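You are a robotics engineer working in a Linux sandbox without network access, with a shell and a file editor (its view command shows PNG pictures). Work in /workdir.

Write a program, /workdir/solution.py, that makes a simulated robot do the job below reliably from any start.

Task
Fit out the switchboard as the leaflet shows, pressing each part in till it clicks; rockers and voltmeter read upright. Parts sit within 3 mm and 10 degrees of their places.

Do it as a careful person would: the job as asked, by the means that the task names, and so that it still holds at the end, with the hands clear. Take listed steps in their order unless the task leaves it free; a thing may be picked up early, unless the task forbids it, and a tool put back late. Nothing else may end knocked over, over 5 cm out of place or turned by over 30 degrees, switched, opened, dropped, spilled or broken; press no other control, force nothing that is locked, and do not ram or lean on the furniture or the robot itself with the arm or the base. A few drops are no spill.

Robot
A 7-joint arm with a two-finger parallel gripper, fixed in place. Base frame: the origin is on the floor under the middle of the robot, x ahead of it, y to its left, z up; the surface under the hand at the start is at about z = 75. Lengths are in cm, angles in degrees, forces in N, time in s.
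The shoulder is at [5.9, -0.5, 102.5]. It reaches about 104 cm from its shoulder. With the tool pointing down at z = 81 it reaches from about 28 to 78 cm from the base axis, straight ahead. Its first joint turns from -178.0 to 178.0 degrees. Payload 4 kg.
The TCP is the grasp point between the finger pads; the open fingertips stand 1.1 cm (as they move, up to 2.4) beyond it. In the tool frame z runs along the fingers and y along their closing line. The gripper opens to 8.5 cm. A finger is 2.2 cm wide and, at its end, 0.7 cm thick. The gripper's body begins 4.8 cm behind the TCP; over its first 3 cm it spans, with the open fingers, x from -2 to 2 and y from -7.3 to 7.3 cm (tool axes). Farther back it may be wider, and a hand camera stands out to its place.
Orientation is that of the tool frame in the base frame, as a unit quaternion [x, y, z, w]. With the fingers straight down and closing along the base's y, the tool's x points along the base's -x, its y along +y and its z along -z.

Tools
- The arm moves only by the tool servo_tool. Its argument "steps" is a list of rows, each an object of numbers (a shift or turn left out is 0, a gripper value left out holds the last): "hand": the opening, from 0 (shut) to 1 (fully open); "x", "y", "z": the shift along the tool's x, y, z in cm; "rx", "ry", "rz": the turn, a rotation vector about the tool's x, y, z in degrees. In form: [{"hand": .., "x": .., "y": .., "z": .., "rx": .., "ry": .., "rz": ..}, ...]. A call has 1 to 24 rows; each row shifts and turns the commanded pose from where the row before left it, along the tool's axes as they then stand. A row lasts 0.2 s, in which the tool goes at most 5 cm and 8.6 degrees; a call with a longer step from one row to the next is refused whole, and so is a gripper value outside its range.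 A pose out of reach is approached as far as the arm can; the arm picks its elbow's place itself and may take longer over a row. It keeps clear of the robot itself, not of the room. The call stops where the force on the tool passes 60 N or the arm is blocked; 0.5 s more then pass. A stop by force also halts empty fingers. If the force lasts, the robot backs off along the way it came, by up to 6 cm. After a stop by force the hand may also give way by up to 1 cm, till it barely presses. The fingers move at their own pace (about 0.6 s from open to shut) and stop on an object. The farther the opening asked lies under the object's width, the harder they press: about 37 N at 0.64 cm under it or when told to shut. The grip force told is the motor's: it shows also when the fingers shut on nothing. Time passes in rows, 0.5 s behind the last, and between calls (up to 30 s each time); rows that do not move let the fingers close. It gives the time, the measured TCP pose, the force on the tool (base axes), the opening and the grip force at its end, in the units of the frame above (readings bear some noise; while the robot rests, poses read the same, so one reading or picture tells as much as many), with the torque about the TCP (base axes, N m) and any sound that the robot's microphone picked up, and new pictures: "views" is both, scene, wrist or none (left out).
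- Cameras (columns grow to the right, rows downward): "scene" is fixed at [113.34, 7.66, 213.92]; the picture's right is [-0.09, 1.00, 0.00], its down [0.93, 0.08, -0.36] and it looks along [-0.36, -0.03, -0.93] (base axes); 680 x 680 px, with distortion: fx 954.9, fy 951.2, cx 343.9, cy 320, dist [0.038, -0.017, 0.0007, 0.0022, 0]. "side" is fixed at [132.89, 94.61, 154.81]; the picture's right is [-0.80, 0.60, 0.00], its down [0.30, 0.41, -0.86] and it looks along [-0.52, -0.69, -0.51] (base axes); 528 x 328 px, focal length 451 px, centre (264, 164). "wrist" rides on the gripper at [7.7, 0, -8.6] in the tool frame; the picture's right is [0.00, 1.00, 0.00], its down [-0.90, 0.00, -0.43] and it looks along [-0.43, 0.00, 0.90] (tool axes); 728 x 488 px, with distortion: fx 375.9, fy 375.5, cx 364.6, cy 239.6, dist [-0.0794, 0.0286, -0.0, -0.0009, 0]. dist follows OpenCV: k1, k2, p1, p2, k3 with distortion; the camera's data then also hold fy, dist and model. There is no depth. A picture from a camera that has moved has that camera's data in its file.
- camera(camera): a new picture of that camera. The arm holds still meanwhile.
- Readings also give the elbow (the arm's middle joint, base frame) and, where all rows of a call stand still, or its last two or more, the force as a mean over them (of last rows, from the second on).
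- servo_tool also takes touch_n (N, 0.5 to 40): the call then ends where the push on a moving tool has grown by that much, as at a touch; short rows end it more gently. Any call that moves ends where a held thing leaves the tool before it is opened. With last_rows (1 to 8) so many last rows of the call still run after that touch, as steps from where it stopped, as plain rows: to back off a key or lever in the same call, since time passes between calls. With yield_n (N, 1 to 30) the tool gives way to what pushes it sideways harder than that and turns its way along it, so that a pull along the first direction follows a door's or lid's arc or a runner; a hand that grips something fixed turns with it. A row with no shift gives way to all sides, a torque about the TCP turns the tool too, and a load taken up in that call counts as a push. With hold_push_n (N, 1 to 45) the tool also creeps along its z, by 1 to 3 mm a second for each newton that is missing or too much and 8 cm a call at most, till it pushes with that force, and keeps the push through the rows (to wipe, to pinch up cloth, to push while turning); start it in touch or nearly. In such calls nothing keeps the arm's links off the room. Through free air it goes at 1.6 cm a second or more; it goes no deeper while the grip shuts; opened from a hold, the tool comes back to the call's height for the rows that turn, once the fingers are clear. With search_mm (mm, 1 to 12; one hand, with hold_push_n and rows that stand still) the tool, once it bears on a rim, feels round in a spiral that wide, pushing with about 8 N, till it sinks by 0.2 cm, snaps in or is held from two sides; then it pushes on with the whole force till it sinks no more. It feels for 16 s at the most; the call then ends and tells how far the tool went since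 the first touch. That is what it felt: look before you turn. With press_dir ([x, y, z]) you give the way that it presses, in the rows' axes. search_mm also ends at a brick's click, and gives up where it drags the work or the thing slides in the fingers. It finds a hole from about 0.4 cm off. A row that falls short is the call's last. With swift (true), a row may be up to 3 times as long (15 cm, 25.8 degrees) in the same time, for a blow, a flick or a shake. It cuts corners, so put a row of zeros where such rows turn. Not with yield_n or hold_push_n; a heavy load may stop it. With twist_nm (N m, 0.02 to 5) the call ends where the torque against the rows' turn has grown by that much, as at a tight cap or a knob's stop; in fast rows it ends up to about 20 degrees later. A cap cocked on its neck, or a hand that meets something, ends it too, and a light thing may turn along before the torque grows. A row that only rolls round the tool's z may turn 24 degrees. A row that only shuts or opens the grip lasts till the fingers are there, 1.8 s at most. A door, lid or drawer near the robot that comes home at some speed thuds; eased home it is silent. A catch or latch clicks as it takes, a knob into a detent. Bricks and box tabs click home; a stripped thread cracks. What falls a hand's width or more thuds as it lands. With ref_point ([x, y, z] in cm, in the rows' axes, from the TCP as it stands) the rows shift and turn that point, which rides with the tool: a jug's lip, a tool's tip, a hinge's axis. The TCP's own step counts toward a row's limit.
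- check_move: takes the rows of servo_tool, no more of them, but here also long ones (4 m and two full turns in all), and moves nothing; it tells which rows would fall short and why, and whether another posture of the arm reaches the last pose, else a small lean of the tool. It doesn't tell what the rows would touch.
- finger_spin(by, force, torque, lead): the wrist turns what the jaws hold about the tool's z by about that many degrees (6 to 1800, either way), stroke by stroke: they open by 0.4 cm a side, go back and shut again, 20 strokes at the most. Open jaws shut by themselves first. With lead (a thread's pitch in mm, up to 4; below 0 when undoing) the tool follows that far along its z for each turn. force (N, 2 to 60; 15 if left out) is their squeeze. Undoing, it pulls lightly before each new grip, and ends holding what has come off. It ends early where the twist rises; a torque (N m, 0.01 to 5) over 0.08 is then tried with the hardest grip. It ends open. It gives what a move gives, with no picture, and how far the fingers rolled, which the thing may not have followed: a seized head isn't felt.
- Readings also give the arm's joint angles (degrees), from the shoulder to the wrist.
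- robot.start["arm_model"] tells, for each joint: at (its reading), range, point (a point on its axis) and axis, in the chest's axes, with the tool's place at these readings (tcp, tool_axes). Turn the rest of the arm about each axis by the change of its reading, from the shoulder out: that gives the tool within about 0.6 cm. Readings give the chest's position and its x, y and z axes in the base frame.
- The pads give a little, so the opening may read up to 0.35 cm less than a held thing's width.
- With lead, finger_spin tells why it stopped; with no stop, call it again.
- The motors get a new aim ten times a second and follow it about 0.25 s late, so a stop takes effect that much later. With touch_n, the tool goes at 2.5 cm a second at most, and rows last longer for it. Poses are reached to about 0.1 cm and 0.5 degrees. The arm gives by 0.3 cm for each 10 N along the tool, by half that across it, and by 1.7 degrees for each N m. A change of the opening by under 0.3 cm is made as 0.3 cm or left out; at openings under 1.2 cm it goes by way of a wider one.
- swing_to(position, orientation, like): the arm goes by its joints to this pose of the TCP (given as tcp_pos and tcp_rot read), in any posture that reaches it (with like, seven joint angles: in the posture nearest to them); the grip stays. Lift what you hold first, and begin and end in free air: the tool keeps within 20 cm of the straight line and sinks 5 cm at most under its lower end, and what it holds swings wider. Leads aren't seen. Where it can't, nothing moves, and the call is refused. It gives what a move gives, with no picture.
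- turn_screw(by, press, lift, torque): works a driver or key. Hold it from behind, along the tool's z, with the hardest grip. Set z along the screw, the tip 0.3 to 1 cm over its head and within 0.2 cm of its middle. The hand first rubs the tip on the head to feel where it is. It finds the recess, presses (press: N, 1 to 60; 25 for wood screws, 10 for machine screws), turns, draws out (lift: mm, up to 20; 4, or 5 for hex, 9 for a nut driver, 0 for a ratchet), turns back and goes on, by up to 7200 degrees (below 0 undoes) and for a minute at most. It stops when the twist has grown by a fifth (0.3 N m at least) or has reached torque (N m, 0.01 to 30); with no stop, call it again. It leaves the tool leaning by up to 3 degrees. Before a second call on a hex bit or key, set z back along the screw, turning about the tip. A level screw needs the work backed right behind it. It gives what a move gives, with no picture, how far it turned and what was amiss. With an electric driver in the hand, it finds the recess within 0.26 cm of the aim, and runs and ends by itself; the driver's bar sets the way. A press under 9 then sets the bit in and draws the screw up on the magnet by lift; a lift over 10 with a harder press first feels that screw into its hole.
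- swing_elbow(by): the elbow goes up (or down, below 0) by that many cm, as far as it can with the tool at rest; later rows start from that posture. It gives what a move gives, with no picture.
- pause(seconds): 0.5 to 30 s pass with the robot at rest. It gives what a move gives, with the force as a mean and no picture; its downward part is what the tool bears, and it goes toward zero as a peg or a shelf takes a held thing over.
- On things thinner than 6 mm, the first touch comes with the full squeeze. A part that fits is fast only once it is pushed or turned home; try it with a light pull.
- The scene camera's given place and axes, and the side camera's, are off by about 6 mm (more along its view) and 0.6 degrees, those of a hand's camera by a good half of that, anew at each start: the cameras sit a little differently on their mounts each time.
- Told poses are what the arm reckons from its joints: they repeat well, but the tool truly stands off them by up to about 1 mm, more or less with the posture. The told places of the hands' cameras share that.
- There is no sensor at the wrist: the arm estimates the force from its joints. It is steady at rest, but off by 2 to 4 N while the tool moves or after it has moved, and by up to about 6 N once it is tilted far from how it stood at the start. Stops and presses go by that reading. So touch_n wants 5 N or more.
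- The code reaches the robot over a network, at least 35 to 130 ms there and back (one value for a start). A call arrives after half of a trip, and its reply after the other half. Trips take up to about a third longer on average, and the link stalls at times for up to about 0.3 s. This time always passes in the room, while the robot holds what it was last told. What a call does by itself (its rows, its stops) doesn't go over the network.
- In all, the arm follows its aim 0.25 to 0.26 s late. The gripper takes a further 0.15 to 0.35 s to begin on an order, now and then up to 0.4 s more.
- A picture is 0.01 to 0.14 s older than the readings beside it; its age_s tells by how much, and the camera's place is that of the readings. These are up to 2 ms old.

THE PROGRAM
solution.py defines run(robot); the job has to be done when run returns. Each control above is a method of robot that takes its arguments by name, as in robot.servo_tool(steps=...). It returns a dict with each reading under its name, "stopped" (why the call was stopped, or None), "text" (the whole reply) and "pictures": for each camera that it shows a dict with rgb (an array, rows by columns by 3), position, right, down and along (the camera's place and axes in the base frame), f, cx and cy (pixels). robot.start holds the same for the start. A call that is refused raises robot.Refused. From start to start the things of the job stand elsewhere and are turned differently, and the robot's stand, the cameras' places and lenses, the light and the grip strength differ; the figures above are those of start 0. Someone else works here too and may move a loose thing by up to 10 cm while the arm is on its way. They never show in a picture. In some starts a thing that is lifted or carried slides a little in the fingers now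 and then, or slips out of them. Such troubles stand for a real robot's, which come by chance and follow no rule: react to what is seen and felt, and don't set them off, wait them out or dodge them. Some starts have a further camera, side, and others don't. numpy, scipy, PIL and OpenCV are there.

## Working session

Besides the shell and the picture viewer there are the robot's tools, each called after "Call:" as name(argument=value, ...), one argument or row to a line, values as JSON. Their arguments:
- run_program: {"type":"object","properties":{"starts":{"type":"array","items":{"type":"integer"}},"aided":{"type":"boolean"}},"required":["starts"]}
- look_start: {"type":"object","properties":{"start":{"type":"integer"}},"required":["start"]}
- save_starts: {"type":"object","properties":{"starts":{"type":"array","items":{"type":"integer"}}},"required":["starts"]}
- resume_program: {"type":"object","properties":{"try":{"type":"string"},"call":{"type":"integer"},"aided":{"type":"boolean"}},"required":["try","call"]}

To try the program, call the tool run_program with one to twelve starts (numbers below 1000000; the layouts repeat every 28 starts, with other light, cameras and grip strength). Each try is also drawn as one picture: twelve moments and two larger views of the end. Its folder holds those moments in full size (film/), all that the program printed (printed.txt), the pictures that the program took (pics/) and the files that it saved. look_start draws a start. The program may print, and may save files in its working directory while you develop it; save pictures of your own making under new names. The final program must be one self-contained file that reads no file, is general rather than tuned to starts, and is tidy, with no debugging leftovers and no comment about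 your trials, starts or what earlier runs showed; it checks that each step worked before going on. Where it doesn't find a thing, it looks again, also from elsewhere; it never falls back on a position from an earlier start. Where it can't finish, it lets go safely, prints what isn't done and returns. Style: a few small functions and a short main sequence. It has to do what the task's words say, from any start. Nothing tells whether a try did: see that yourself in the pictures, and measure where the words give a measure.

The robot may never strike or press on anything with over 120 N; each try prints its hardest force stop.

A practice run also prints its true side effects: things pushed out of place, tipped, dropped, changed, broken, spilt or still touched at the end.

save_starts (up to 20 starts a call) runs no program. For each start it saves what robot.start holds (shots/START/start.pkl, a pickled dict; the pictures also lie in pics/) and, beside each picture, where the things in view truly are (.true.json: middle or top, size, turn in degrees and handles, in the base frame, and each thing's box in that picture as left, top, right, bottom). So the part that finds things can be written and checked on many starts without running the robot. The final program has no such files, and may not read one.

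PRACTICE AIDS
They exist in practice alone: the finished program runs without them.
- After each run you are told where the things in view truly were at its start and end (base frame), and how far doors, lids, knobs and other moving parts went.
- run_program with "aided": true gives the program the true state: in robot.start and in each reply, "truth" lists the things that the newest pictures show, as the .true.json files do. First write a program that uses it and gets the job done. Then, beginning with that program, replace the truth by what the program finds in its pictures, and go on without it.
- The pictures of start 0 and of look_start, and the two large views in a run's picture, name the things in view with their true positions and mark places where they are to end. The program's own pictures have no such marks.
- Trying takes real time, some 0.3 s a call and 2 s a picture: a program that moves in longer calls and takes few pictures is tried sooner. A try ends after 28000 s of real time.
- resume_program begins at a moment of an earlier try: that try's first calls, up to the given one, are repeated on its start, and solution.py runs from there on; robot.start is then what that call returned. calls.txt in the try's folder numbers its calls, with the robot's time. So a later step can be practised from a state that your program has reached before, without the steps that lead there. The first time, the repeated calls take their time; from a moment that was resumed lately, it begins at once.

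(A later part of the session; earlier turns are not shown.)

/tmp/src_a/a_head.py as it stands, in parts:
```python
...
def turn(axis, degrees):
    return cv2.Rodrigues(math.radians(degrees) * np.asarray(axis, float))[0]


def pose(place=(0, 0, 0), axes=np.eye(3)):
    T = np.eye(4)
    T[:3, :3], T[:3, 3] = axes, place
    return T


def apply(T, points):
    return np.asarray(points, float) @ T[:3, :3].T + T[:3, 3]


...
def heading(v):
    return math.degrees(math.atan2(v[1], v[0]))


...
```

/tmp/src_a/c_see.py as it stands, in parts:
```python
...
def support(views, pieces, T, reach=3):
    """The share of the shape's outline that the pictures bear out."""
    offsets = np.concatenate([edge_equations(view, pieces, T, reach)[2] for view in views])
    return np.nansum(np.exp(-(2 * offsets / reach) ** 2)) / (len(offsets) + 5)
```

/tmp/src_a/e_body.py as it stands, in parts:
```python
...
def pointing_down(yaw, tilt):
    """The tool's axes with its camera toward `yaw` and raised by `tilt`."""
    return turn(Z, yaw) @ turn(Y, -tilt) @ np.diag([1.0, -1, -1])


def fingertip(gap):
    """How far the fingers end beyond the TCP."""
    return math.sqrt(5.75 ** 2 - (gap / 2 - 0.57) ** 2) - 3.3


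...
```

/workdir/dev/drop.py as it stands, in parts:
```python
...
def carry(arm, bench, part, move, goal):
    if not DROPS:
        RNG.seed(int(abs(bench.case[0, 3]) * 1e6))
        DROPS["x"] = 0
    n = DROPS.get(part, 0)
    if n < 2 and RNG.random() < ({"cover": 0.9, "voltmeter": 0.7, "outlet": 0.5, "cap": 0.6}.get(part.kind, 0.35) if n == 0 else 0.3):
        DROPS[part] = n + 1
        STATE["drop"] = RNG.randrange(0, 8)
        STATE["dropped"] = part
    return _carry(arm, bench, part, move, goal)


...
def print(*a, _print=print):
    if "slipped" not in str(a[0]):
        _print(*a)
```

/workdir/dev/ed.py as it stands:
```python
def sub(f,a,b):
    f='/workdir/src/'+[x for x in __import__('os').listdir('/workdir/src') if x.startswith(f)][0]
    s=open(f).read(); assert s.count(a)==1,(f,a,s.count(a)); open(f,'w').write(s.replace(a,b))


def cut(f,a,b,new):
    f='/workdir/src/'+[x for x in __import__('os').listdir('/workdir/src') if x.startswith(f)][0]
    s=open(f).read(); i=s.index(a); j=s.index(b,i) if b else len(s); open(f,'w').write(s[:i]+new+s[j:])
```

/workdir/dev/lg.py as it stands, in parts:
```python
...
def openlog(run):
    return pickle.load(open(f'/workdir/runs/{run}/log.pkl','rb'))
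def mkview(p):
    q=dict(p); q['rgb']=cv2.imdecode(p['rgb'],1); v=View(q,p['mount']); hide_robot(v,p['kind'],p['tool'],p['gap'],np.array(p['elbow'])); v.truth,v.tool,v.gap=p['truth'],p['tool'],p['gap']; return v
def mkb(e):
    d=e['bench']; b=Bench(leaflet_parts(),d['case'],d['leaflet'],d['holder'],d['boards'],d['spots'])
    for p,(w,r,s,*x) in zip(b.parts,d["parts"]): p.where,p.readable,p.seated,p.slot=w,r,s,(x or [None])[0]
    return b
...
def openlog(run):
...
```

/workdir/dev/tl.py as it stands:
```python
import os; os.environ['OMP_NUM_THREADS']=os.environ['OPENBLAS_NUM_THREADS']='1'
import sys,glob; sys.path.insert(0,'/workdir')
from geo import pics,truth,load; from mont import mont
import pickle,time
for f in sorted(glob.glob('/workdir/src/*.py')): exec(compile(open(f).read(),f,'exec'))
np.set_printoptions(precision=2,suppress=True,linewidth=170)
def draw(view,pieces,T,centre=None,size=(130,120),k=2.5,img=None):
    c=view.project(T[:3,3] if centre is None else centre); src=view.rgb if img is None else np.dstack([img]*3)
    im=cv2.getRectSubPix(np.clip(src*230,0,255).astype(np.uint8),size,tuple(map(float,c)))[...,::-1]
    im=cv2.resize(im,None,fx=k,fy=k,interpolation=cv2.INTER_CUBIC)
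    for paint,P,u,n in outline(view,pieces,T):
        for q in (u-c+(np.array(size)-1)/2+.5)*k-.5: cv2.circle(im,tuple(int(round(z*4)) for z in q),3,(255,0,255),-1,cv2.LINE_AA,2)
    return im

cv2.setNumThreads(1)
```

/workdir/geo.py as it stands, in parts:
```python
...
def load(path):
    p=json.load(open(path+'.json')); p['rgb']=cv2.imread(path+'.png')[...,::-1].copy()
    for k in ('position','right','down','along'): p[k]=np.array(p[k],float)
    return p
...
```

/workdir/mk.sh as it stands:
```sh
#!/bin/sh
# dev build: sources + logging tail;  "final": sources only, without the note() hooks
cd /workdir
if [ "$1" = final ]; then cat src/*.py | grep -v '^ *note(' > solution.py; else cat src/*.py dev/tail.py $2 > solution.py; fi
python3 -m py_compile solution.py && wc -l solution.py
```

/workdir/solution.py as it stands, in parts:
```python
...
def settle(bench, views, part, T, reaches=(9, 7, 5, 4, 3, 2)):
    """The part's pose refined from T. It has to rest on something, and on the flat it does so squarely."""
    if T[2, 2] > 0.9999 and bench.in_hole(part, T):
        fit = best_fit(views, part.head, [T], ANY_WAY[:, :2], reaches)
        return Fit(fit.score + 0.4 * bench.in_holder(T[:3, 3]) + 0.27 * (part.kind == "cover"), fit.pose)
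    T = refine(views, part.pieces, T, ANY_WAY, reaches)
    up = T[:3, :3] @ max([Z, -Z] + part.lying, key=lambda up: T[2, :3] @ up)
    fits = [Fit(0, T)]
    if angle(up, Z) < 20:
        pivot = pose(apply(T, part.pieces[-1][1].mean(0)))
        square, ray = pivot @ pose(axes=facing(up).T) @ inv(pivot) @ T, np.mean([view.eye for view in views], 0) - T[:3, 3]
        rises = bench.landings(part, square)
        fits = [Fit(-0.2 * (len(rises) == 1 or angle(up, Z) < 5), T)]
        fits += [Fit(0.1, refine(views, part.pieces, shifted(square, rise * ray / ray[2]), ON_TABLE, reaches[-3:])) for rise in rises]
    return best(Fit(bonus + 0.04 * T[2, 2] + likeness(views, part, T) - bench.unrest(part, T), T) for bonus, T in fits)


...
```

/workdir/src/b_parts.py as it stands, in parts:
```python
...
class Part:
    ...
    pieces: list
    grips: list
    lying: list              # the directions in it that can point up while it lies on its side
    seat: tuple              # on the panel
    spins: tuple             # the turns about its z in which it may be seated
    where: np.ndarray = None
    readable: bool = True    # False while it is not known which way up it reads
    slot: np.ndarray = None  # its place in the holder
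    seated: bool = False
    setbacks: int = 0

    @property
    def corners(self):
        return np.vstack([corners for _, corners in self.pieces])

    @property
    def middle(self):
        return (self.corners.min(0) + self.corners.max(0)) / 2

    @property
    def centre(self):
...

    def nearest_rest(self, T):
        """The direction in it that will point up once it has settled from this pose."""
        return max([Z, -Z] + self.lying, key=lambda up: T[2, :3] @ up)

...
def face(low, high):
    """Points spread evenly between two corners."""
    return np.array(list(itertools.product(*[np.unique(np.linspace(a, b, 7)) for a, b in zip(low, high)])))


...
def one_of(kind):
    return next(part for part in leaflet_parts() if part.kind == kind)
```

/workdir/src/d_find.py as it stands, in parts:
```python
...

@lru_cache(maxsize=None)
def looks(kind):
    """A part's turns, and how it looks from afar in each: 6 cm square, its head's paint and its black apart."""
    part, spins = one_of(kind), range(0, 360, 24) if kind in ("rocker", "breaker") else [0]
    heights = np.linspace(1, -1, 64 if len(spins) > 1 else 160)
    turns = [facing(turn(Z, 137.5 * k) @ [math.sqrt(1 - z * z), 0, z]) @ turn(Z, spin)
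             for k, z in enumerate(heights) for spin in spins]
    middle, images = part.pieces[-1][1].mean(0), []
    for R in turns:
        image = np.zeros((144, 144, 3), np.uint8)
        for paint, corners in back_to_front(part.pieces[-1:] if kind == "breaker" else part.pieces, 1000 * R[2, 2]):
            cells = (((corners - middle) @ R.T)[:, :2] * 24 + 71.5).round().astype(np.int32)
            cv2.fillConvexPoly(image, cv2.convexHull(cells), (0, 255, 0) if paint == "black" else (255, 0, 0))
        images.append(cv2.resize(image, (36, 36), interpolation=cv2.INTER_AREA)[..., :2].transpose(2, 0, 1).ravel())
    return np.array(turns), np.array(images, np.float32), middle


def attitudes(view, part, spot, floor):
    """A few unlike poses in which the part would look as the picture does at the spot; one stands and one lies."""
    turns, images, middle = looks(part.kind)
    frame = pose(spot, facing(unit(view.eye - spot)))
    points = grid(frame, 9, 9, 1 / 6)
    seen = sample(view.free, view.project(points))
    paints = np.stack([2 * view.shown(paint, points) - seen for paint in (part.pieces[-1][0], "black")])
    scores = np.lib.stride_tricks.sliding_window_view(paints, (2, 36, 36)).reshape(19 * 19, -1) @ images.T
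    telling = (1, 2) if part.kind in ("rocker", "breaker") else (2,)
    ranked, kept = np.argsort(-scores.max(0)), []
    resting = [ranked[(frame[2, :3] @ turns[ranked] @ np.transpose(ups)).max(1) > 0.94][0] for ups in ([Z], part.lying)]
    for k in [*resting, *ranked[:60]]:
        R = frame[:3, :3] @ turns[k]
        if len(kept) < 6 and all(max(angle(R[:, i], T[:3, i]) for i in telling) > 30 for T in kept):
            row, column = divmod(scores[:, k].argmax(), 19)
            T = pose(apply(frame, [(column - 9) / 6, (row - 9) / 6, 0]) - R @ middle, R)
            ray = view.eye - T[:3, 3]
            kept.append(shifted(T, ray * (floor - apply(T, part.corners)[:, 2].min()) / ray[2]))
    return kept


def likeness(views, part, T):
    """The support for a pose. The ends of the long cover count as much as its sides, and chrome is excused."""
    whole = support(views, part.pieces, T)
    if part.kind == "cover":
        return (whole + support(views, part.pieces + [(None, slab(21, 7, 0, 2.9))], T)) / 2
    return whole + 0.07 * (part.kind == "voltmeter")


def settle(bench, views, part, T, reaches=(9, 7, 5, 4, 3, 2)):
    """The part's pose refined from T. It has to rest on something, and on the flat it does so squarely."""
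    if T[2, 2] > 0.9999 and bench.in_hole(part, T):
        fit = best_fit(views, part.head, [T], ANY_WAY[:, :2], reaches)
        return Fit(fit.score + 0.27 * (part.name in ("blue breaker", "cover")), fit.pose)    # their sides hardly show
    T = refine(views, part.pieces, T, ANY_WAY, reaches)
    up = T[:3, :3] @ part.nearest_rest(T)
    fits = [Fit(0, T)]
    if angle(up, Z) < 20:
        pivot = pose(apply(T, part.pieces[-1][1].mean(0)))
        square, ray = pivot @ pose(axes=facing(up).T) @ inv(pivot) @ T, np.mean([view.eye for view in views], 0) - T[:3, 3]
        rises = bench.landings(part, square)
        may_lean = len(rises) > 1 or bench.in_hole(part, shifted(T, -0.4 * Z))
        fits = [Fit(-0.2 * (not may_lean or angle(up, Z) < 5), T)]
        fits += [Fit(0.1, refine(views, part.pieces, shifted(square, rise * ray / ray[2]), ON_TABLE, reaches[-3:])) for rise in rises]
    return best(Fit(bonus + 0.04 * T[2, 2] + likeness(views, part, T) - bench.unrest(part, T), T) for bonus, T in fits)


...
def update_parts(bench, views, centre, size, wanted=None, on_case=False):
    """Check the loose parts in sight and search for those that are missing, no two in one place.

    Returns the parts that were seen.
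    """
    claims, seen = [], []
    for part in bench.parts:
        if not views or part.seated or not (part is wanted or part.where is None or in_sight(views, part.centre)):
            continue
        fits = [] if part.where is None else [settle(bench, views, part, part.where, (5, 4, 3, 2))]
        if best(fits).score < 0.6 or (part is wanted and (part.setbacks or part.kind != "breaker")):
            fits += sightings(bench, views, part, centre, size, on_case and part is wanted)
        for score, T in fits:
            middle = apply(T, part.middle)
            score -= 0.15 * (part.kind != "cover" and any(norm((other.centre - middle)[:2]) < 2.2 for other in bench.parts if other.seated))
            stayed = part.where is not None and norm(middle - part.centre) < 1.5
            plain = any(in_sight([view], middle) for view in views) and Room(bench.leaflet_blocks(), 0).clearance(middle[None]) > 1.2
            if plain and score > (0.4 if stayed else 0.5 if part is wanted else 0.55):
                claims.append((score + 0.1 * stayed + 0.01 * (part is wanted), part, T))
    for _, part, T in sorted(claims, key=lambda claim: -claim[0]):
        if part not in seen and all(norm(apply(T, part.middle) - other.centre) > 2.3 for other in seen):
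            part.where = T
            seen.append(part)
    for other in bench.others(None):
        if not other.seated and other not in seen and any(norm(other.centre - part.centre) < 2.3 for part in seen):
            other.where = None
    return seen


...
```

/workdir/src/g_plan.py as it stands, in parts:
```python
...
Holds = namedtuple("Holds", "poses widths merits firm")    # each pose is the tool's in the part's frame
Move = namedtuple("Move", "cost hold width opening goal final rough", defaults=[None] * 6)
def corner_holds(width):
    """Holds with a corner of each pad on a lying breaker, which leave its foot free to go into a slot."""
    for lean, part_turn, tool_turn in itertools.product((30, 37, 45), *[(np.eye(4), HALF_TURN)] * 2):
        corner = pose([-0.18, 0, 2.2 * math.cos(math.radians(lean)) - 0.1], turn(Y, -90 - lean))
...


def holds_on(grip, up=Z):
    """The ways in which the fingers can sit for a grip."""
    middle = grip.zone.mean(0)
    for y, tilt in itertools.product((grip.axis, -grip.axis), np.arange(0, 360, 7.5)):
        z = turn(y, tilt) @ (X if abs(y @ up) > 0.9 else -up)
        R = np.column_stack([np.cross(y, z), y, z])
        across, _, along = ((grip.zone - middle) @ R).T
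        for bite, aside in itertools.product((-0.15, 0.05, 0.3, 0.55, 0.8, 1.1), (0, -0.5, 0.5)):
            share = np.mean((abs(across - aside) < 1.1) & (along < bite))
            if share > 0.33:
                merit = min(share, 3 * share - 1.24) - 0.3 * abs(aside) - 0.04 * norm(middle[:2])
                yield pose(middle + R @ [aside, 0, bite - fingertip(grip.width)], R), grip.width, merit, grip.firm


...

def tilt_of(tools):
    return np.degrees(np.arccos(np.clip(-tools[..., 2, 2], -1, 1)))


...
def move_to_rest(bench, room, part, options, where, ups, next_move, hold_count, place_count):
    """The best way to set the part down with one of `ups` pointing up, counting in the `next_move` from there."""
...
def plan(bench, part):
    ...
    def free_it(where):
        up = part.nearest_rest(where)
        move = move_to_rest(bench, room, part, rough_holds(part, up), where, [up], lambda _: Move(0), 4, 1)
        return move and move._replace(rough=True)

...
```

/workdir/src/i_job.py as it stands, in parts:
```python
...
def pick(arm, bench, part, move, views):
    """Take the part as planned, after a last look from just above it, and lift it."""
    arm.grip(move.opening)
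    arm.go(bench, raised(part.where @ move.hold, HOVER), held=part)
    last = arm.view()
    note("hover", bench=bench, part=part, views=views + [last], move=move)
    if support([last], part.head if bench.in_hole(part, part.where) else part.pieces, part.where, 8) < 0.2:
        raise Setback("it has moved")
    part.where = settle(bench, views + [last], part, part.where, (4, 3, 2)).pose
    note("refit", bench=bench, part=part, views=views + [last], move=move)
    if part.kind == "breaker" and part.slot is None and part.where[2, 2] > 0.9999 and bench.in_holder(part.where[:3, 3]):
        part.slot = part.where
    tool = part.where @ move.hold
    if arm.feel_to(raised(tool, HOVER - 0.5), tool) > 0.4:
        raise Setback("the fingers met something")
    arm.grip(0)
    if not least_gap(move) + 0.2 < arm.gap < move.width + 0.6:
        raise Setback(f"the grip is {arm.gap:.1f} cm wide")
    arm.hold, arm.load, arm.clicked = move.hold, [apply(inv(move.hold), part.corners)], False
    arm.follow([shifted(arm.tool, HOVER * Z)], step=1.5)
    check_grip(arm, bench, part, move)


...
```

```bash
cd /workdir; cat > /tmp/e.py <<'E'
exec(open('/workdir/dev/ed.py').read())
cut('g_','def holds_on(','def tilt_of(','''@lru_cache(maxsize=None)
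def holds(kind):
    """All the ways in which the fingers can sit squarely on a part."""
    rows = list(corner_holds(2.0)) if kind == "breaker" else []
    for grip in one_of(kind).grips:
        middle = grip.zone.mean(0)
        for y, tilt in itertools.product((grip.axis, -grip.axis), np.arange(0, 360, 7.5)):
            z = turn(y, tilt) @ (X if y[2] else -Z)
            R = np.column_stack([np.cross(y, z), y, z])
            across, _, along = ((grip.zone - middle) @ R).T
            for bite, aside in itertools.product((-0.15, 0.05, 0.3, 0.55, 0.8, 1.1), (0, -0.5, 0.5)):
                share = np.mean((abs(across - aside) < 1.1) & (along < bite))
                if share > 0.33:
                    hold = pose(middle + R @ [aside, 0, bite - fingertip(grip.width)], R)
                    merit = min(share, 3 * share - 1.24) - 0.3 * abs(aside) - 0.04 * norm(middle[:2])
                    rows.append((hold, grip.width, merit, grip.firm))
    return Holds(*map(np.array, zip(*rows)))


def rough_holds(part):
    """Holds that close level from any side on the part as it now lies; it may turn in them."""
    rows = []
    for yaw in range(0, 360, 15):
        axes = part.where[:3, :3].T @ turn(Z, yaw)
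        low, high = (part.corners @ axes).min(0), (part.corners @ axes).max(0)
        (x, y, z), width = (low + high) / 2, high[1] - low[1]
        zone = face((x - 0.5, y, low[2] + 0.2), (x + 0.5, y, z + 0.35))
        for tilt, aside, height in itertools.product(range(-45, 46, 15), np.linspace(-1, 1, 9), (0.17, 0.35, 0.7)):
            tips = pose([x + aside, y, low[2] + height + 1.1 * abs(math.sin(math.radians(tilt)))], pointing_down(0, tilt))
            across, _, along = apply(inv(tips), zone).T
            share = np.mean((abs(across) < 1.1) & (along < 0))
            if share > 0.33 and width < 7:
                rows.append((pose(axes=axes) @ tips @ pose(-fingertip(width) * Z), width, share - 0.2 * abs(aside), False))
    return Holds(*map(np.array, zip(*rows)))


''')
sub('g_','''        up = part.nearest_rest(where)
        move = move_to_rest(bench, room, part, rough_holds(part, up), where, [up], lambda _: Move(0), 4, 1)
''','''        move = move_to_rest(bench, room, part, rough_holds(part), where, [where[2, :3]], lambda _: Move(0), 4, 1)
''')
cut('b_','    def nearest_rest(','    @property\n    def head','')
sub('d_','up = T[:3, :3] @ part.nearest_rest(T)','up = T[:3, :3] @ max([Z, -Z] + part.lying, key=lambda up: T[2, :3] @ up)')
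E
python3 /tmp/e.py; python3 dev/t17.py 022 cached
```

```text
start56:11 voltmeter up [0.84 0.49 0.24] at [ -4.6 -12.4  -2.3] r 52 -> ROUGH mat w4.3 tilt 0>0 up [0.84 0.49 0.24] cost -0.40 cpu 8.7
start56:89 blue rocker up [ 0. -0. -1.] at [  3.2 -19.4  -1.5] r 60 -> ROUGH mat w3.1 tilt 0>0 up [-0.  0. -1.] cost -0.89 cpu 1.8
start56:141 orange breaker up [ 1. -0.  0.] at [-8.6 12.1 -3.6] r 52 -> ROUGH mat w3.7 tilt 0>0 up [ 1. -0.  0.] cost 0.97 cpu 4.3
start56:155 red breaker up [-1.  0. -0.] at [-4.9 13.4 -3.6] r 56 -> ROUGH mat w3.6 tilt 15>15 up [-1. -0. -0.] cost 0.83 cpu 3.5
start59:114 orange breaker up [ 0.94 -0.22 -0.25] at [14.6  1.  -3.3] r 67 -> ROUGH mat w3.5 tilt 0>0 up [ 0.94 -0.22 -0.25] cost -0.31 cpu 1.8
start59:142 red breaker up [ 1.  0. -0.] at [15.1 -2.4 -3.6] r 70 -> NONE cpu 2.4
start63:97 orange breaker up [ 1. -0.  0.] at [14.1 -8.8 -3.6] r 66 -> NONE cpu 3.4
start64:11 voltmeter up [ 0. -0. -1.] at [ 0.9 15.4 -2.5] r 57 -> ROUGH mat w3.7 tilt 0>0 up [-0.  0. -1.] cost -1.08 cpu 2.5
start64:156 red breaker up [ 1.  0. -0.] at [  3.2 -13.6  -3.6] r 56 -> ROUGH mat w3.0 tilt 0>0 up [ 1. -0. -0.] cost 0.21 cpu 2.6
start73:166 orange breaker up [-1. -0.  0.] at [ 9.2 -3.3  0.4] r 70 -> ROUGH mat w3.6 tilt 0>0 up [-1. -0.  0.] cost 0.77 cpu 3.9
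start73:178 red breaker up [-0.82 -0.56 -0.05] at [ 9.5 -4.6  0.8] r 71 -> ROUGH mat w3.6 tilt 15>15 up [-0.82 -0.56 -0.05] cost -0.19 cpu 2.1
start79:60 red rocker up [-0.03  0.13 -0.99] at [-10.7  13.4  -2.7] r 56 -> ROUGH mat w3.3 tilt 15>15 up [-0.03  0.13 -0.99] cost -0.01 cpu 2.5
start82:91 blue rocker up [ 0.02  0.38 -0.93] at [-0.2 18.8 -2.2] r 72 -> ROUGH mat w2.5 tilt 15>15 up [ 0.02  0.38 -0.93] cost -0.45 cpu 2.6
75
```

```bash
cd /workdir; cat > /tmp/e.py <<'E'
exec(open('/workdir/dev/ed.py').read())
sub('g_','axes = part.where[:3, :3].T @ turn(Z, yaw)','axes = part.where[:3, :3].T @ turn(Z, heading(part.where[:3, 1]) + yaw)')
sub('g_','share - 0.2 * abs(aside), False)','share - 0.2 * (abs(aside) + width), False)')
E
python3 /tmp/e.py; for r in runs/01[458]* runs/022*; do grep -n -B7 "SETBACK.*slipped" $r/trace.txt | grep -v '^--' | awk -v r=$r '{a[NR%8]=$0} /SETBACK/{inj=0; for(i=0;i<8;i++) if (a[i]~/INJECTED/) inj=1; if(!inj){print r; for(i=4;i>=0;i--) print "   " substr(a[(NR-i+8)%8],1,230)}}'; done
```

```text
runs/014_start14
   223- 391.9    #224 servo_tool n=7 {'touch_n': 7} p=[ 63.45 -18.48  80.52] F=[ 0.5 -1.   0.3] gap=3.9 el=128 j3=13 j7=10 
   224- 393.4    #225 servo_tool n=1  p=[ 63.47 -18.48  80.65] F=[ 0.6 -1.   1.5] gap=2.3 el=128 j3=13 j7=10 
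   225- 394.7    #226 servo_tool n=2  p=[ 63.47 -18.46  83.59] F=[ 2.3 -2.1 -2.4] gap=0.0 el=129 j3=13 j7=10 stopped in row 2: the held thing left the tool; the commanded pose is now the measured one
   226- 395.4    #227 servo_tool n=1  p=[ 63.48 -18.46  83.58] F=[ 2.4 -2.3 -2.6] gap=0.0 el=129 j3=13 j7=10 
   227: 395.4 SETBACK blue rocker <run_path>.Setback: it slipped out
runs/014_start6
   61- 146.0    #67 servo_tool n=1  p=[ 67.66 -22.22  80.29] F=[1.3 0.9 0.3] gap=3.65 el=122 j3=26 j7=-11 
   62- 147.0    #68 servo_tool n=2  p=[ 67.7  -22.25  83.3 ] F=[-0.1 -1.1 -3.2] gap=3.44 el=124 j3=26 j7=-12 
   63- 147.7    #69 servo_tool n=11  p=[ 67.63 -21.85  83.96] F=[-0.2 -0.9 -0.1] gap=0.0 el=124 j3=26 j7=-11 stopped in row 1: the held thing left the tool; the commanded pose is now the measured one
   64- 148.5    #70 servo_tool n=1  p=[ 67.63 -21.86  83.97] F=[0.6 0.3 0.5] gap=0.0 el=124 j3=26 j7=-11 
   65: 148.5 SETBACK voltmeter <run_path>.Setback: it slipped out
runs/014_start6
   251- 428.2    #247 servo_tool n=12  p=[ 55.96 -18.05  85.4 ] F=[-1.7 -2.7  0. ] gap=4.41 el=120 j3=-30 j7=76 
   252- 429.7    #248 swing_elbow n=0 {'by': 30} p=[ 55.91 -18.07  85.38] F=[-2.6 -2.  -1.5] gap=4.41 el=122 j3=-13 j7=84 
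   253- 431.6    #249 servo_tool n=8  p=[ 59.06 -20.22  82.5 ] F=[ 0.7 -2.2 -0.7] gap=0.97 el=118 j3=-25 j7=123 stopped in row 7: the held thing left the tool; the commanded pose is now the measured one
   254- 432.4    #250 servo_tool n=1  p=[ 59.07 -20.22  82.5 ] F=[ 0.1 -2.9 -0.5] gap=0.0 el=118 j3=-25 j7=123 
   255: 432.4 SETBACK blue rocker <run_path>.Setback: it slipped out
runs/015_start15
   263- 423.9    #258 servo_tool n=1  p=[ 48.74 -41.96  78.98] F=[ 1.8 -1.3  0.4] gap=4.41 el=114 j3=8 j7=-5 
   264- 425.1    #259 servo_tool n=3  p=[ 48.74 -41.95  81.92] F=[ 1.3 -3.2 -1. ] gap=3.99 el=115 j3=8 j7=-5 
   265- 425.7    #260 servo_tool n=12  p=[ 48.75 -41.96  82.41] F=[ 0.9 -1.5 -1.1] gap=0.0 el=115 j3=8 j7=-6 stopped in row 1: the held thing left the tool; the commanded pose is now the measured one
   266- 426.5    #261 servo_tool n=1  p=[ 48.76 -41.96  82.4 ] F=[ 1.  -0.1  0. ] gap=0.0 el=115 j3=8 j7=-6 
   267: 426.5 SETBACK yellow rocker <run_path>.Setback: it slipped out
runs/015_start24
   406- 638.2    #394 servo_tool n=1  p=[57.05 34.8  80.6 ] F=[ 0.7 -0.8  1.9] gap=2.01 el=127 j3=6 j7=58 
   407- 639.3    #395 servo_tool n=2  p=[57.08 34.77 83.67] F=[ 0.9  1.2 -0.6] gap=2.01 el=128 j3=7 j7=59 
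   408- 640.9    #396 servo_tool n=14  p=[62.04 17.6  86.06] F=[-0.5 -2.2 -0.2] gap=0.0 el=131 j3=14 j7=50 stopped in row 6: the held thing left the tool; the commanded pose is now the measured one
   409- 641.6    #397 servo_tool n=1  p=[62.04 17.59 86.07] F=[-0.8 -2.9  0.1] gap=0.0 el=131 j3=14 j7=50 
   410: 641.6 SETBACK red breaker <run_path>.Setback: it slipped out
runs/018_start30
   468- 731.0    #452 servo_tool n=6 {'touch_n': 7} p=[ 60.89 -17.29  79.26] F=[-1.1  1.2 -0.7] gap=5.33 el=127 j3=32 j7=-63 
   469- 732.4    #453 servo_tool n=1  p=[ 60.91 -17.29  79.27] F=[-1.1  1.3 -1.3] gap=3.81 el=127 j3=32 j7=-63 
   470- 733.6    #454 servo_tool n=3  p=[ 60.86 -17.23  82.31] F=[-0.5  0.3 -1. ] gap=0.0 el=129 j3=32 j7=-64 stopped in row 3: the held thing left the tool; the commanded pose is now the measured one
   471- 734.5    #455 servo_tool n=1  p=[ 60.85 -17.26  82.31] F=[-0.4  0.4 -1.1] gap=0.0 el=129 j3=32 j7=-64 
   472: 734.5 SETBACK cover <run_path>.Setback: it slipped out
runs/018_start30
   595- 921.2    #579 servo_tool n=1  p=[ 23.5  -66.5   79.23] F=[ 0.1 -1.  -0.1] gap=3.81 el=118 j3=36 j7=-47 
   596- 922.2    #580 servo_tool n=2  p=[ 23.5  -66.42  82.26] F=[ 1.9  0.7 -1.7] gap=3.81 el=119 j3=36 j7=-48 
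   597- 923.6    #581 servo_tool n=11  p=[ 34.67 -65.    85.63] F=[ 1.1 -0.7 -1.7] gap=2.6 el=119 j3=36 j7=-58 stopped in row 4: the held thing left the tool; the commanded pose is now the measured one
   598- 924.4    #582 servo_tool n=1  p=[ 34.68 -65.    85.62] F=[ 1.4  0.2 -2.1] gap=0.0 el=119 j3=36 j7=-58 
   599: 924.4 SETBACK cover <run_path>.Setback: it slipped out
runs/018_start46
   26-  73.6    #32 servo_tool n=1  p=[ 38.51 -67.45  80.63] F=[1.  0.1 0.6] gap=3.63 el=113 j3=-34 j7=74 
   27-  74.8    #33 servo_tool n=3  p=[ 38.46 -67.44  83.5 ] F=[ 1.1 -1.9 -0.9] gap=3.63 el=114 j3=-33 j7=73 
   28-  76.7    #34 servo_tool n=12  p=[ 41.6  -64.75  85.99] F=[ 0.7 -0.3 -0.2] gap=0.0 el=117 j3=-23 j7=31 stopped in row 6: the held thing left the tool; the commanded pose is now the measured one
   29-  77.4    #35 servo_tool n=1  p=[ 41.63 -64.74  86.  ] F=[ 0.4  0.3 -0.8] gap=0.0 el=117 j3=-23 j7=31 
   30:  77.4 SETBACK voltmeter <run_path>.Setback: it slipped out
runs/018_start46
   92- 187.1    #95 servo_tool n=1  p=[ 64.09 -37.06  79.59] F=[-1.8  0.3 -0.6] gap=3.63 el=117 j3=33 j7=-65 
   93- 188.3    #96 servo_tool n=3  p=[ 64.1  -37.11  82.65] F=[-0.4 -0.5 -1.4] gap=3.63 el=118 j3=33 j7=-64 
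   94- 189.9    #97 servo_tool n=12  p=[ 63.59 -40.71  84.44] F=[-1.8  0.5  1.1] gap=0.0 el=120 j3=32 j7=-42 stopped in row 5: the held thing left the tool; the commanded pose is now the measured one
   95- 190.7    #98 servo_tool n=1  p=[ 63.6  -40.71  84.44] F=[-1.5  0.1  0.9] gap=0.0 el=120 j3=32 j7=-42 
   96: 190.7 SETBACK voltmeter <run_path>.Setback: it slipped out
runs/022_start73
   152- 228.7    #147 servo_tool n=3  p=[ 30.28 -57.8   81.91] F=[ 0.1 -0.3 -3.1] gap=4.4 el=132 j3=-18 j7=-41 
   153- 231.8    #148 servo_tool n=12  p=[ 32.62 -52.7   85.58] F=[-0.4  0.7  0.6] gap=4.4 el=127 j3=26 j7=-81 
   154- 233.8    #149 servo_tool n=7  p=[ 28.99 -61.68  82.82] F=[ 1.1 -0.5 -0.1] gap=4.4 el=116 j3=42 j7=-98 
   155- 235.9    #150 swing_elbow n=0 {'by': 30} p=[ 28.94 -61.64  82.87] F=[ 1.1 -1.2 -0.2] gap=0.0 el=119 j3=19 j7=-110 
   156: 235.9 SETBACK green rocker <run_path>.Setback: it slipped out
runs/022_start73
   416- 625.0    #396 servo_tool n=3  p=[ 31.75 -58.65  81.75] F=[ 0.5 -0.2 -1.6] gap=4.4 el=115 j3=1 j7=-46 
   417- 628.5    #397 servo_tool n=12  p=[ 23.03 -62.62  84.91] F=[0.6 0.5 0. ] gap=4.32 el=116 j3=32 j7=-92 
   418- 629.1    #398 servo_tool n=5  p=[ 23.28 -62.83  84.84] F=[ 0.  -0.5 -0.1] gap=0.08 el=116 j3=33 j7=-94 stopped in row 1: the held thing left the tool; the commanded pose is now the measured one
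   419- 629.9    #399 servo_tool n=1  p=[ 23.27 -62.82  84.85] F=[ 0.1 -0.5  0. ] gap=0.0 el=116 j3=33 j7=-94 
   420: 629.9 SETBACK red rocker <run_path>.Setback: it slipped out
runs/022_start82
   541- 801.3    #514 servo_tool n=1  p=[  7.23 -54.25  79.69] F=[ 1.3 -0.3  1. ] gap=2.32 el=131 j3=15 j7=64 
   542- 802.5    #515 servo_tool n=3  p=[  7.15 -54.31  82.65] F=[1.2 0.  0.9] gap=2.32 el=132 j3=16 j7=63 
   543- 805.4    #516 servo_tool n=12  p=[ 39.72 -46.5   85.83] F=[0.9 1.5 0.9] gap=0.0 el=132 j3=0 j7=86 stopped in row 11: the held thing left the tool; the commanded pose is now the measured one
   544- 806.2    #517 servo_tool n=1  p=[ 39.71 -46.5   85.83] F=[1.6 1.9 0.8] gap=0.0 el=132 j3=-0 j7=86 
   545: 806.2 SETBACK yellow rocker <run_path>.Setback: it slipped out
```

```bash
cd /workdir; cat > /tmp/d3.py <<'E'
exec(open('/workdir/dev/lg.py').read())
rows=[]
for a in sys.argv[1:]:
    run,k=a.split(':'); L,P=openlog('022_start'+run); e=L[int(k)]
    vs=[mkview(P[i]) for i in e['views']]
    t=[t for v in vs for t in v.truth if 'cover' in t['name']][0]; print(a,t)
    ims=[cv2.imdecode(P[i]['rgb'],1)[...,::-1] for i in e['views']]
    rows.append(np.hstack([ims[j][:400] for j in (0,min(2,len(ims)-1))]))
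cv2.imwrite('v/a.png',np.vstack(rows))
E
python3 /tmp/d3.py 63:132 60:175 73:209 82:170
```

```text
63:132 {'name': 'clear breaker cover', 'centre': [46.0, 27.9, 77.3], 'size': [23.3, 3.8, 2.8], 'yaw': 62.0, 'tilt': 180, 'foot_top_z': [75.9, 78.7]}
60:175 {'name': 'clear breaker cover', 'centre': [51.2, 23.3, 77.8], 'size': [23.3, 3.8, 2.8], 'yaw': 85.0, 'tilt': 90, 'foot_top_z': [75.9, 79.7]}
73:209 {'name': 'clear breaker cover', 'centre': [60.3, -28.5, 77.8], 'size': [23.3, 3.8, 2.8], 'yaw': 41.0, 'tilt': 90, 'foot_top_z': [75.9, 79.7]}
82:170 {'name': 'clear breaker cover', 'centre': [62.4, -14.7, 77.8], 'size': [23.3, 3.8, 2.8], 'yaw': -140.0, 'tilt': 90, 'foot_top_z': [75.9, 79.7]}
```

View /workdir/v/a.png

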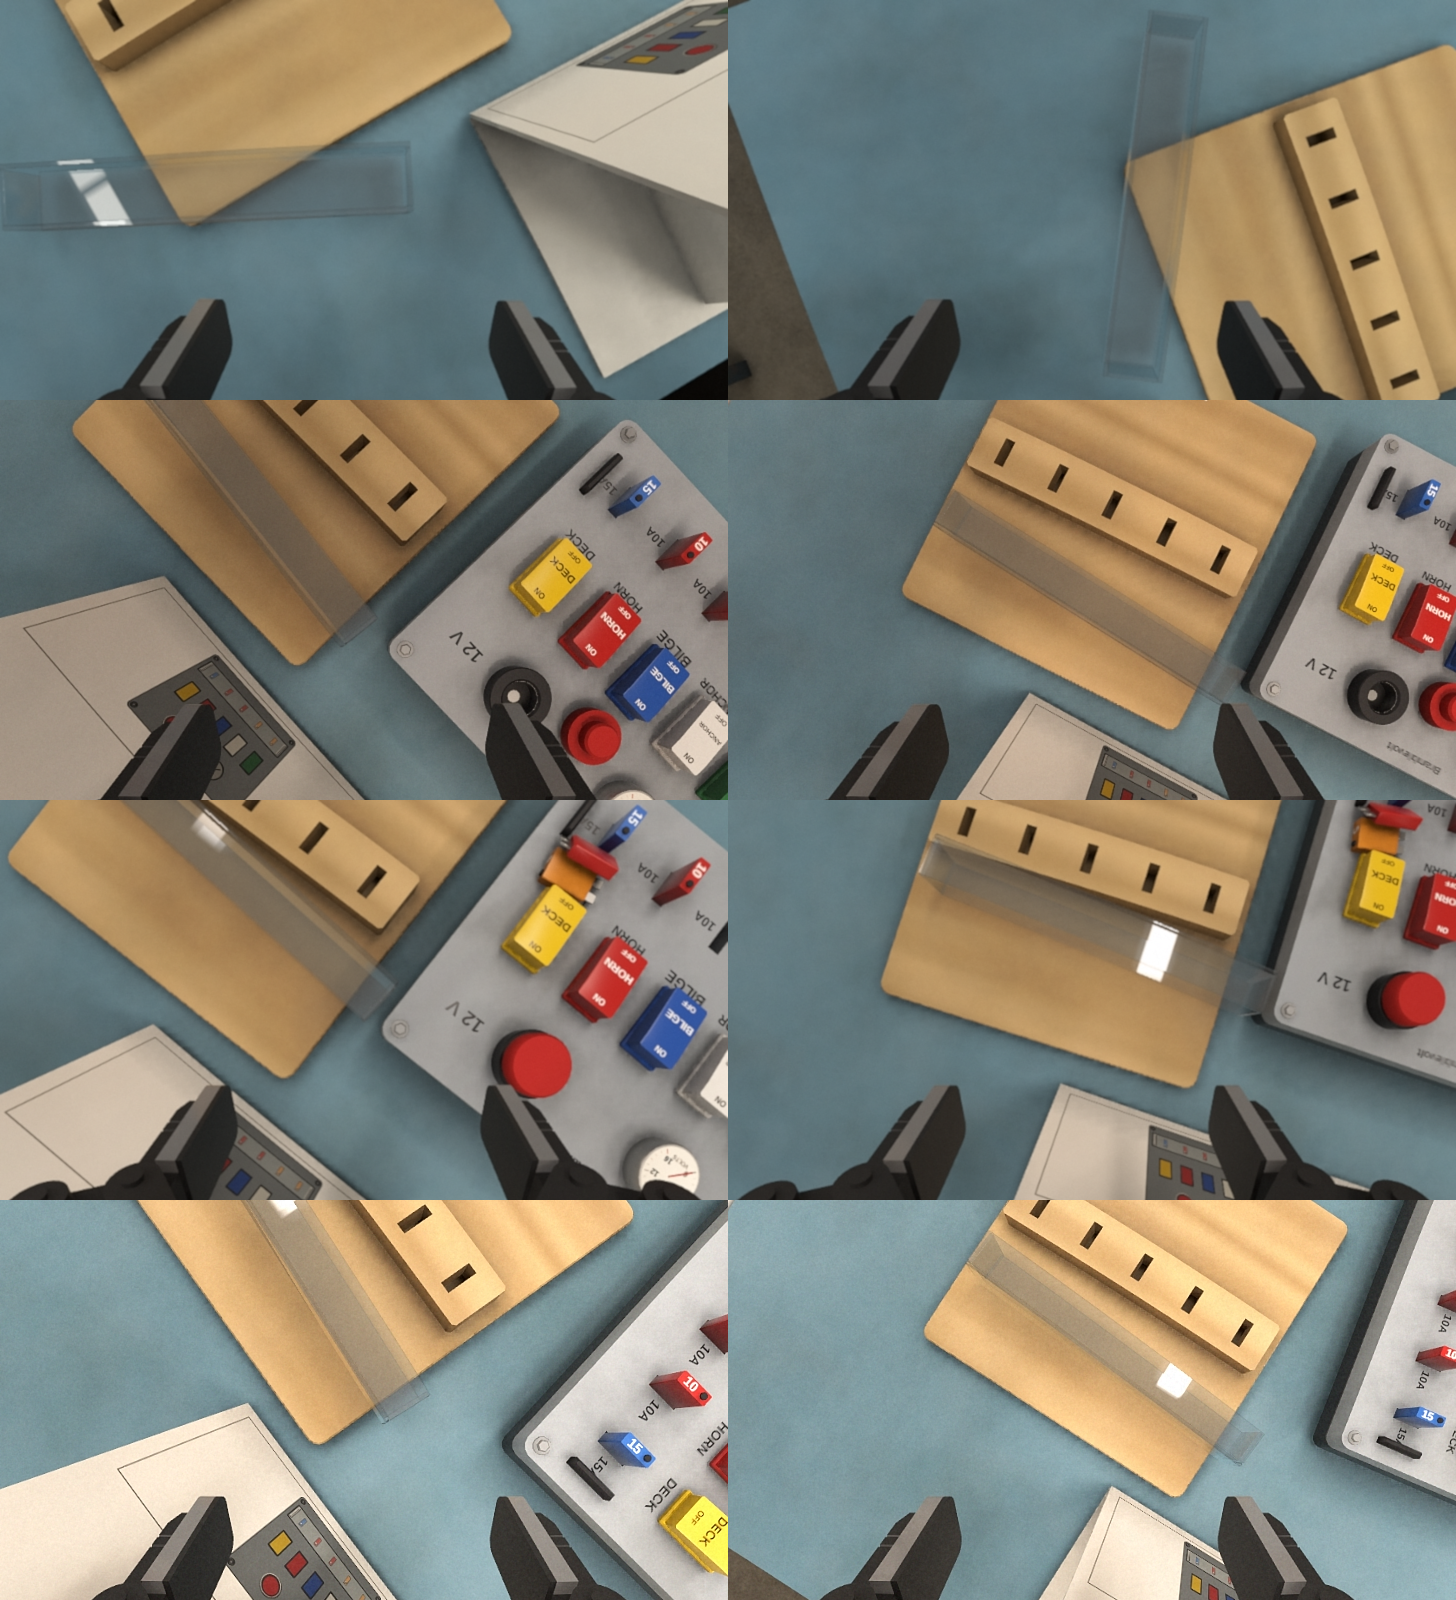

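```bash
cd /workdir; R=$(ls runs | grep -E '^01[458]'); (time python3 dev/t13.py c $R) > /tmp/t13.out 2>&1 ; python3 dev/t13.py cmp b c; cat /tmp/t13.out; python3 - <<'E'
import pickle
B=pickle.load(open('/tmp/reg_c.pkl','rb'))
for k,r in B.items():
    if ('breaker' in r[0] or 'cover' in r[0]) and (r[1] if r[2] is None else r[2][0]>0.3 or r[2][1]>8): print(k,r)
print(len(B))
E
```

```text
('014_start14', 2) voltmeter | miss | miss
('014_start14', 3) voltmeter | miss | miss
('014_start6', 64) red rocker | 0.20 13 0.72 | 0.20 13 0.72
('015_start10', 48) red rocker | 0.07 9 0.77 | 0.07 9 0.77
('015_start12', 37) blue rocker | 0.36 22 0.57 | 0.36 22 0.57
('015_start22', 62) yellow rocker | 0.21 9 0.80 | 0.20 9 0.80
('018_start51', 23) voltmeter | miss | miss
('018_start51', 27) voltmeter | 1.05 28 0.47 | 1.05 28 0.47
('018_start51', 28) voltmeter | 1.07 28 0.49 | 1.02 28 0.47
('018_start51', 35) voltmeter | miss | 57.92 76 0.33
('018_start46', 21) voltmeter | miss | miss
('018_start46', 22) voltmeter | miss | miss
('018_start46', 23) voltmeter | miss | miss
('018_start46', 26) voltmeter | miss | 0.13 5 0.59
('018_start46', 30) voltmeter | miss | 0.05 0 0.53
('018_start46', 31) voltmeter | miss | 0.07 1 0.53
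('018_start46', 45) voltmeter | miss | 79.92 82 0.33
('018_start46', 53) voltmeter | miss | 0.08 3 0.59
('018_start46', 54) voltmeter | 12.62 82 0.41 | 0.07 3 0.59
('018_start46', 55) voltmeter | miss | 0.09 0 0.57
('018_start46', 58) voltmeter | miss | 0.09 0 0.52
('018_start46', 59) voltmeter | miss | 0.10 0 0.53
('018_start46', 62) voltmeter | miss | miss
('018_start46', 63) voltmeter | miss | miss
('018_start46', 70) voltmeter | 53.74 82 0.43 | 53.74 82 0.43
('018_start46', 75) voltmeter | miss | 24.47 158 0.34
('018_start46', 78) voltmeter | miss | 0.03 2 0.61
('018_start46', 79) voltmeter | 12.63 82 0.41 | 0.03 2 0.61
('018_start46', 80) voltmeter | miss | miss
('018_start46', 83) voltmeter | miss | 0.10 1 0.53
('018_start46', 84) voltmeter | miss | 0.03 1 0.51
('018_start46', 87) voltmeter | miss | miss
('018_start46', 88) voltmeter | miss | miss
('018_start46', 95) voltmeter | 53.76 82 0.44 | 53.76 82 0.44
('018_start46', 100) voltmeter | miss | 24.48 158 0.34
('018_start46', 103) voltmeter | miss | 0.14 3 0.62
('018_start46', 104) voltmeter | 12.62 82 0.41 | 0.08 2 0.62
('018_start46', 108) voltmeter | miss | 0.06 0 0.53
('018_start46', 109) voltmeter | miss | 0.05 0 0.52
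('018_start46', 112) voltmeter | miss | miss
('018_start46', 113) voltmeter | miss | miss
('018_start46', 120) voltmeter | 53.76 82 0.46 | 53.76 82 0.46
('018_start46', 125) voltmeter | miss | 24.45 158 0.34
('018_start46', 126) voltmeter | miss | miss
('018_start46', 127) voltmeter | miss | miss
('018_start46', 128) voltmeter | miss | 0.07 3 0.60
('018_start46', 129) voltmeter | 12.65 82 0.40 | 0.07 3 0.59
('018_start46', 130) voltmeter | miss | 0.21 0 0.57
('018_start46', 133) voltmeter | miss | 0.04 1 0.53
('018_start46', 134) voltmeter | miss | 0.10 0 0.52
('018_start46', 137) voltmeter | miss | miss
('018_start46', 138) voltmeter | miss | miss
('018_start46', 145) voltmeter | 53.75 82 0.44 | 53.75 82 0.44
400 err [ 0.1   0.16 13.06] sup [0.43 0.56 0.68]
423 err [ 0.1   0.16 53.75] sup [0.36 0.55 0.67]

real	4m47.571s
user	9m14.801s
sys	0m4.316s
('014_start6', 109) ('cover', True, (np.float64(0.318511306290819), 14.0, np.float64(0.5991768371293185)))
634
```

```bash
cd /workdir; sed -i 's/return whole + 0.07 \* (part.kind == "voltmeter")/return whole + 0.04 * (part.kind == "voltmeter")/' src/d_find.py; cat > /tmp/d4.py <<'E'
exec(open('/workdir/dev/lg.py').read())
ims=[]
for a in sys.argv[1:]:
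    run,k=a.split(':'); L,P=openlog(run); e=L[int(k)]; b=mkb(e); part=b.parts[e['part']]; views=[mkview(P[i]) for i in e['views']]
    seen=update_parts(b,views,e['centre'],e['size'],part,e['on_case'])
    if part in seen:
        print(a,len(views),e['size'],e['on_case'],part.centre,support(views,part.pieces,part.where),[(p.name,p.centre) for p in b.parts[1:2] if p.where is not None])
        ims.append(np.vstack([draw(v,part.pieces,part.where,size=(160,160),k=2) for v in (views*2)[:2]]))
cv2.imwrite('v/a.png',np.hstack(ims))
E
python3 /tmp/d4.py 018_start46:70 018_start46:45 018_start46:75 018_start51:35 018_start51:27 018_start46:95
```

```text
018_start46:70 2 44 False [ 14.47 -70.95  77.64] 0.4327831666741208 [('outlet', array([ 25.04, -74.56,  77.38]))]
018_start46:75 2 44 True [ 50.55 -61.47  80.49] 0.34059147948145607 [('outlet', array([ 25.06, -74.61,  77.38]))]
018_start51:27 2 44 False [ 25.23 -68.87  77.75] 0.46631231014105595 [('outlet', array([ 28.72, -78.18,  77.38]))]
018_start46:95 2 44 False [ 14.45 -70.96  77.64] 0.4427415168473663 [('outlet', array([ 25.06, -74.58,  77.38]))]
```

View /workdir/v/a.png

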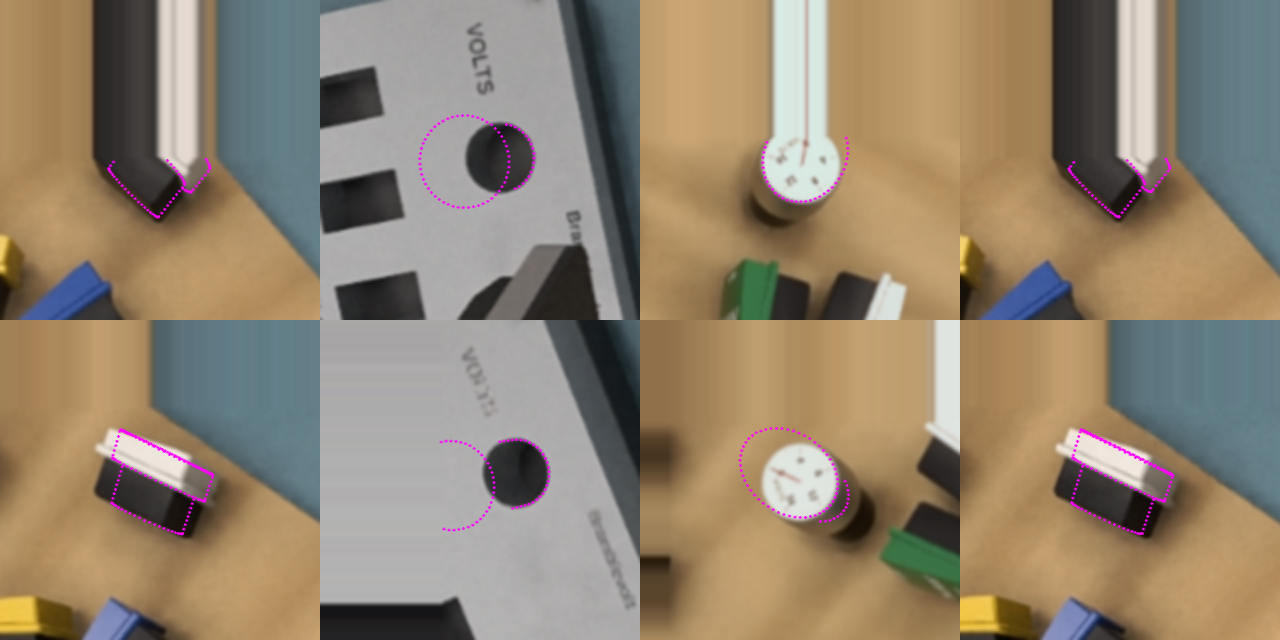

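```bash
cd /workdir; cat > /tmp/e.py <<'E'
exec(open('/workdir/dev/ed.py').read())
sub('d_','''            score -= 0.15 * (part.kind != "cover" and any(norm((other.centre - middle)[:2]) < 2.2 for other in bench.parts if other.seated))
''','''            score -= 0.18 * any(norm((spot - middle)[:2]) < 2.2 for spot in doubtful)
''')
sub('d_','''        for score, T in fits:
''','''        doubtful = part.misses + [other.centre for other in bench.parts if other.seated and part.kind != "cover"]
        for score, T in fits:
''')
sub('b_','''    seated: bool = False
''','''    misses: list = field(default_factory=list)    # where the fingers have shut on nothing
    seated: bool = False
''')
sub('i_','''    arm.grip(0)
    if not least_gap''','''    arm.grip(0)
    part.misses = part.misses + [part.centre] if arm.gap < 0.25 else []
    if not least_gap''')
E
python3 /tmp/e.py; sed -i 's/{"cover": 0.9, "voltmeter": 0.7, "outlet": 0.5, "cap": 0.6}.get(part.kind, 0.35) if n == 0 else 0.3/{"cover": 0.5, "voltmeter": 0.6, "outlet": 0.3, "cap": 0.6, "breaker": 0.45}.get(part.kind, 0.2) if n == 0 else 0.1/' dev/drop.py; sed -i "s/f\"{'seat' if m.final else 'mat'} /f\"{'seat' if m.final else 'ROUGH' if m.rough else 'mat'} /" dev/tail.py; ./mk.sh dev dev/drop.py
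```

```text
1787 solution.py
```

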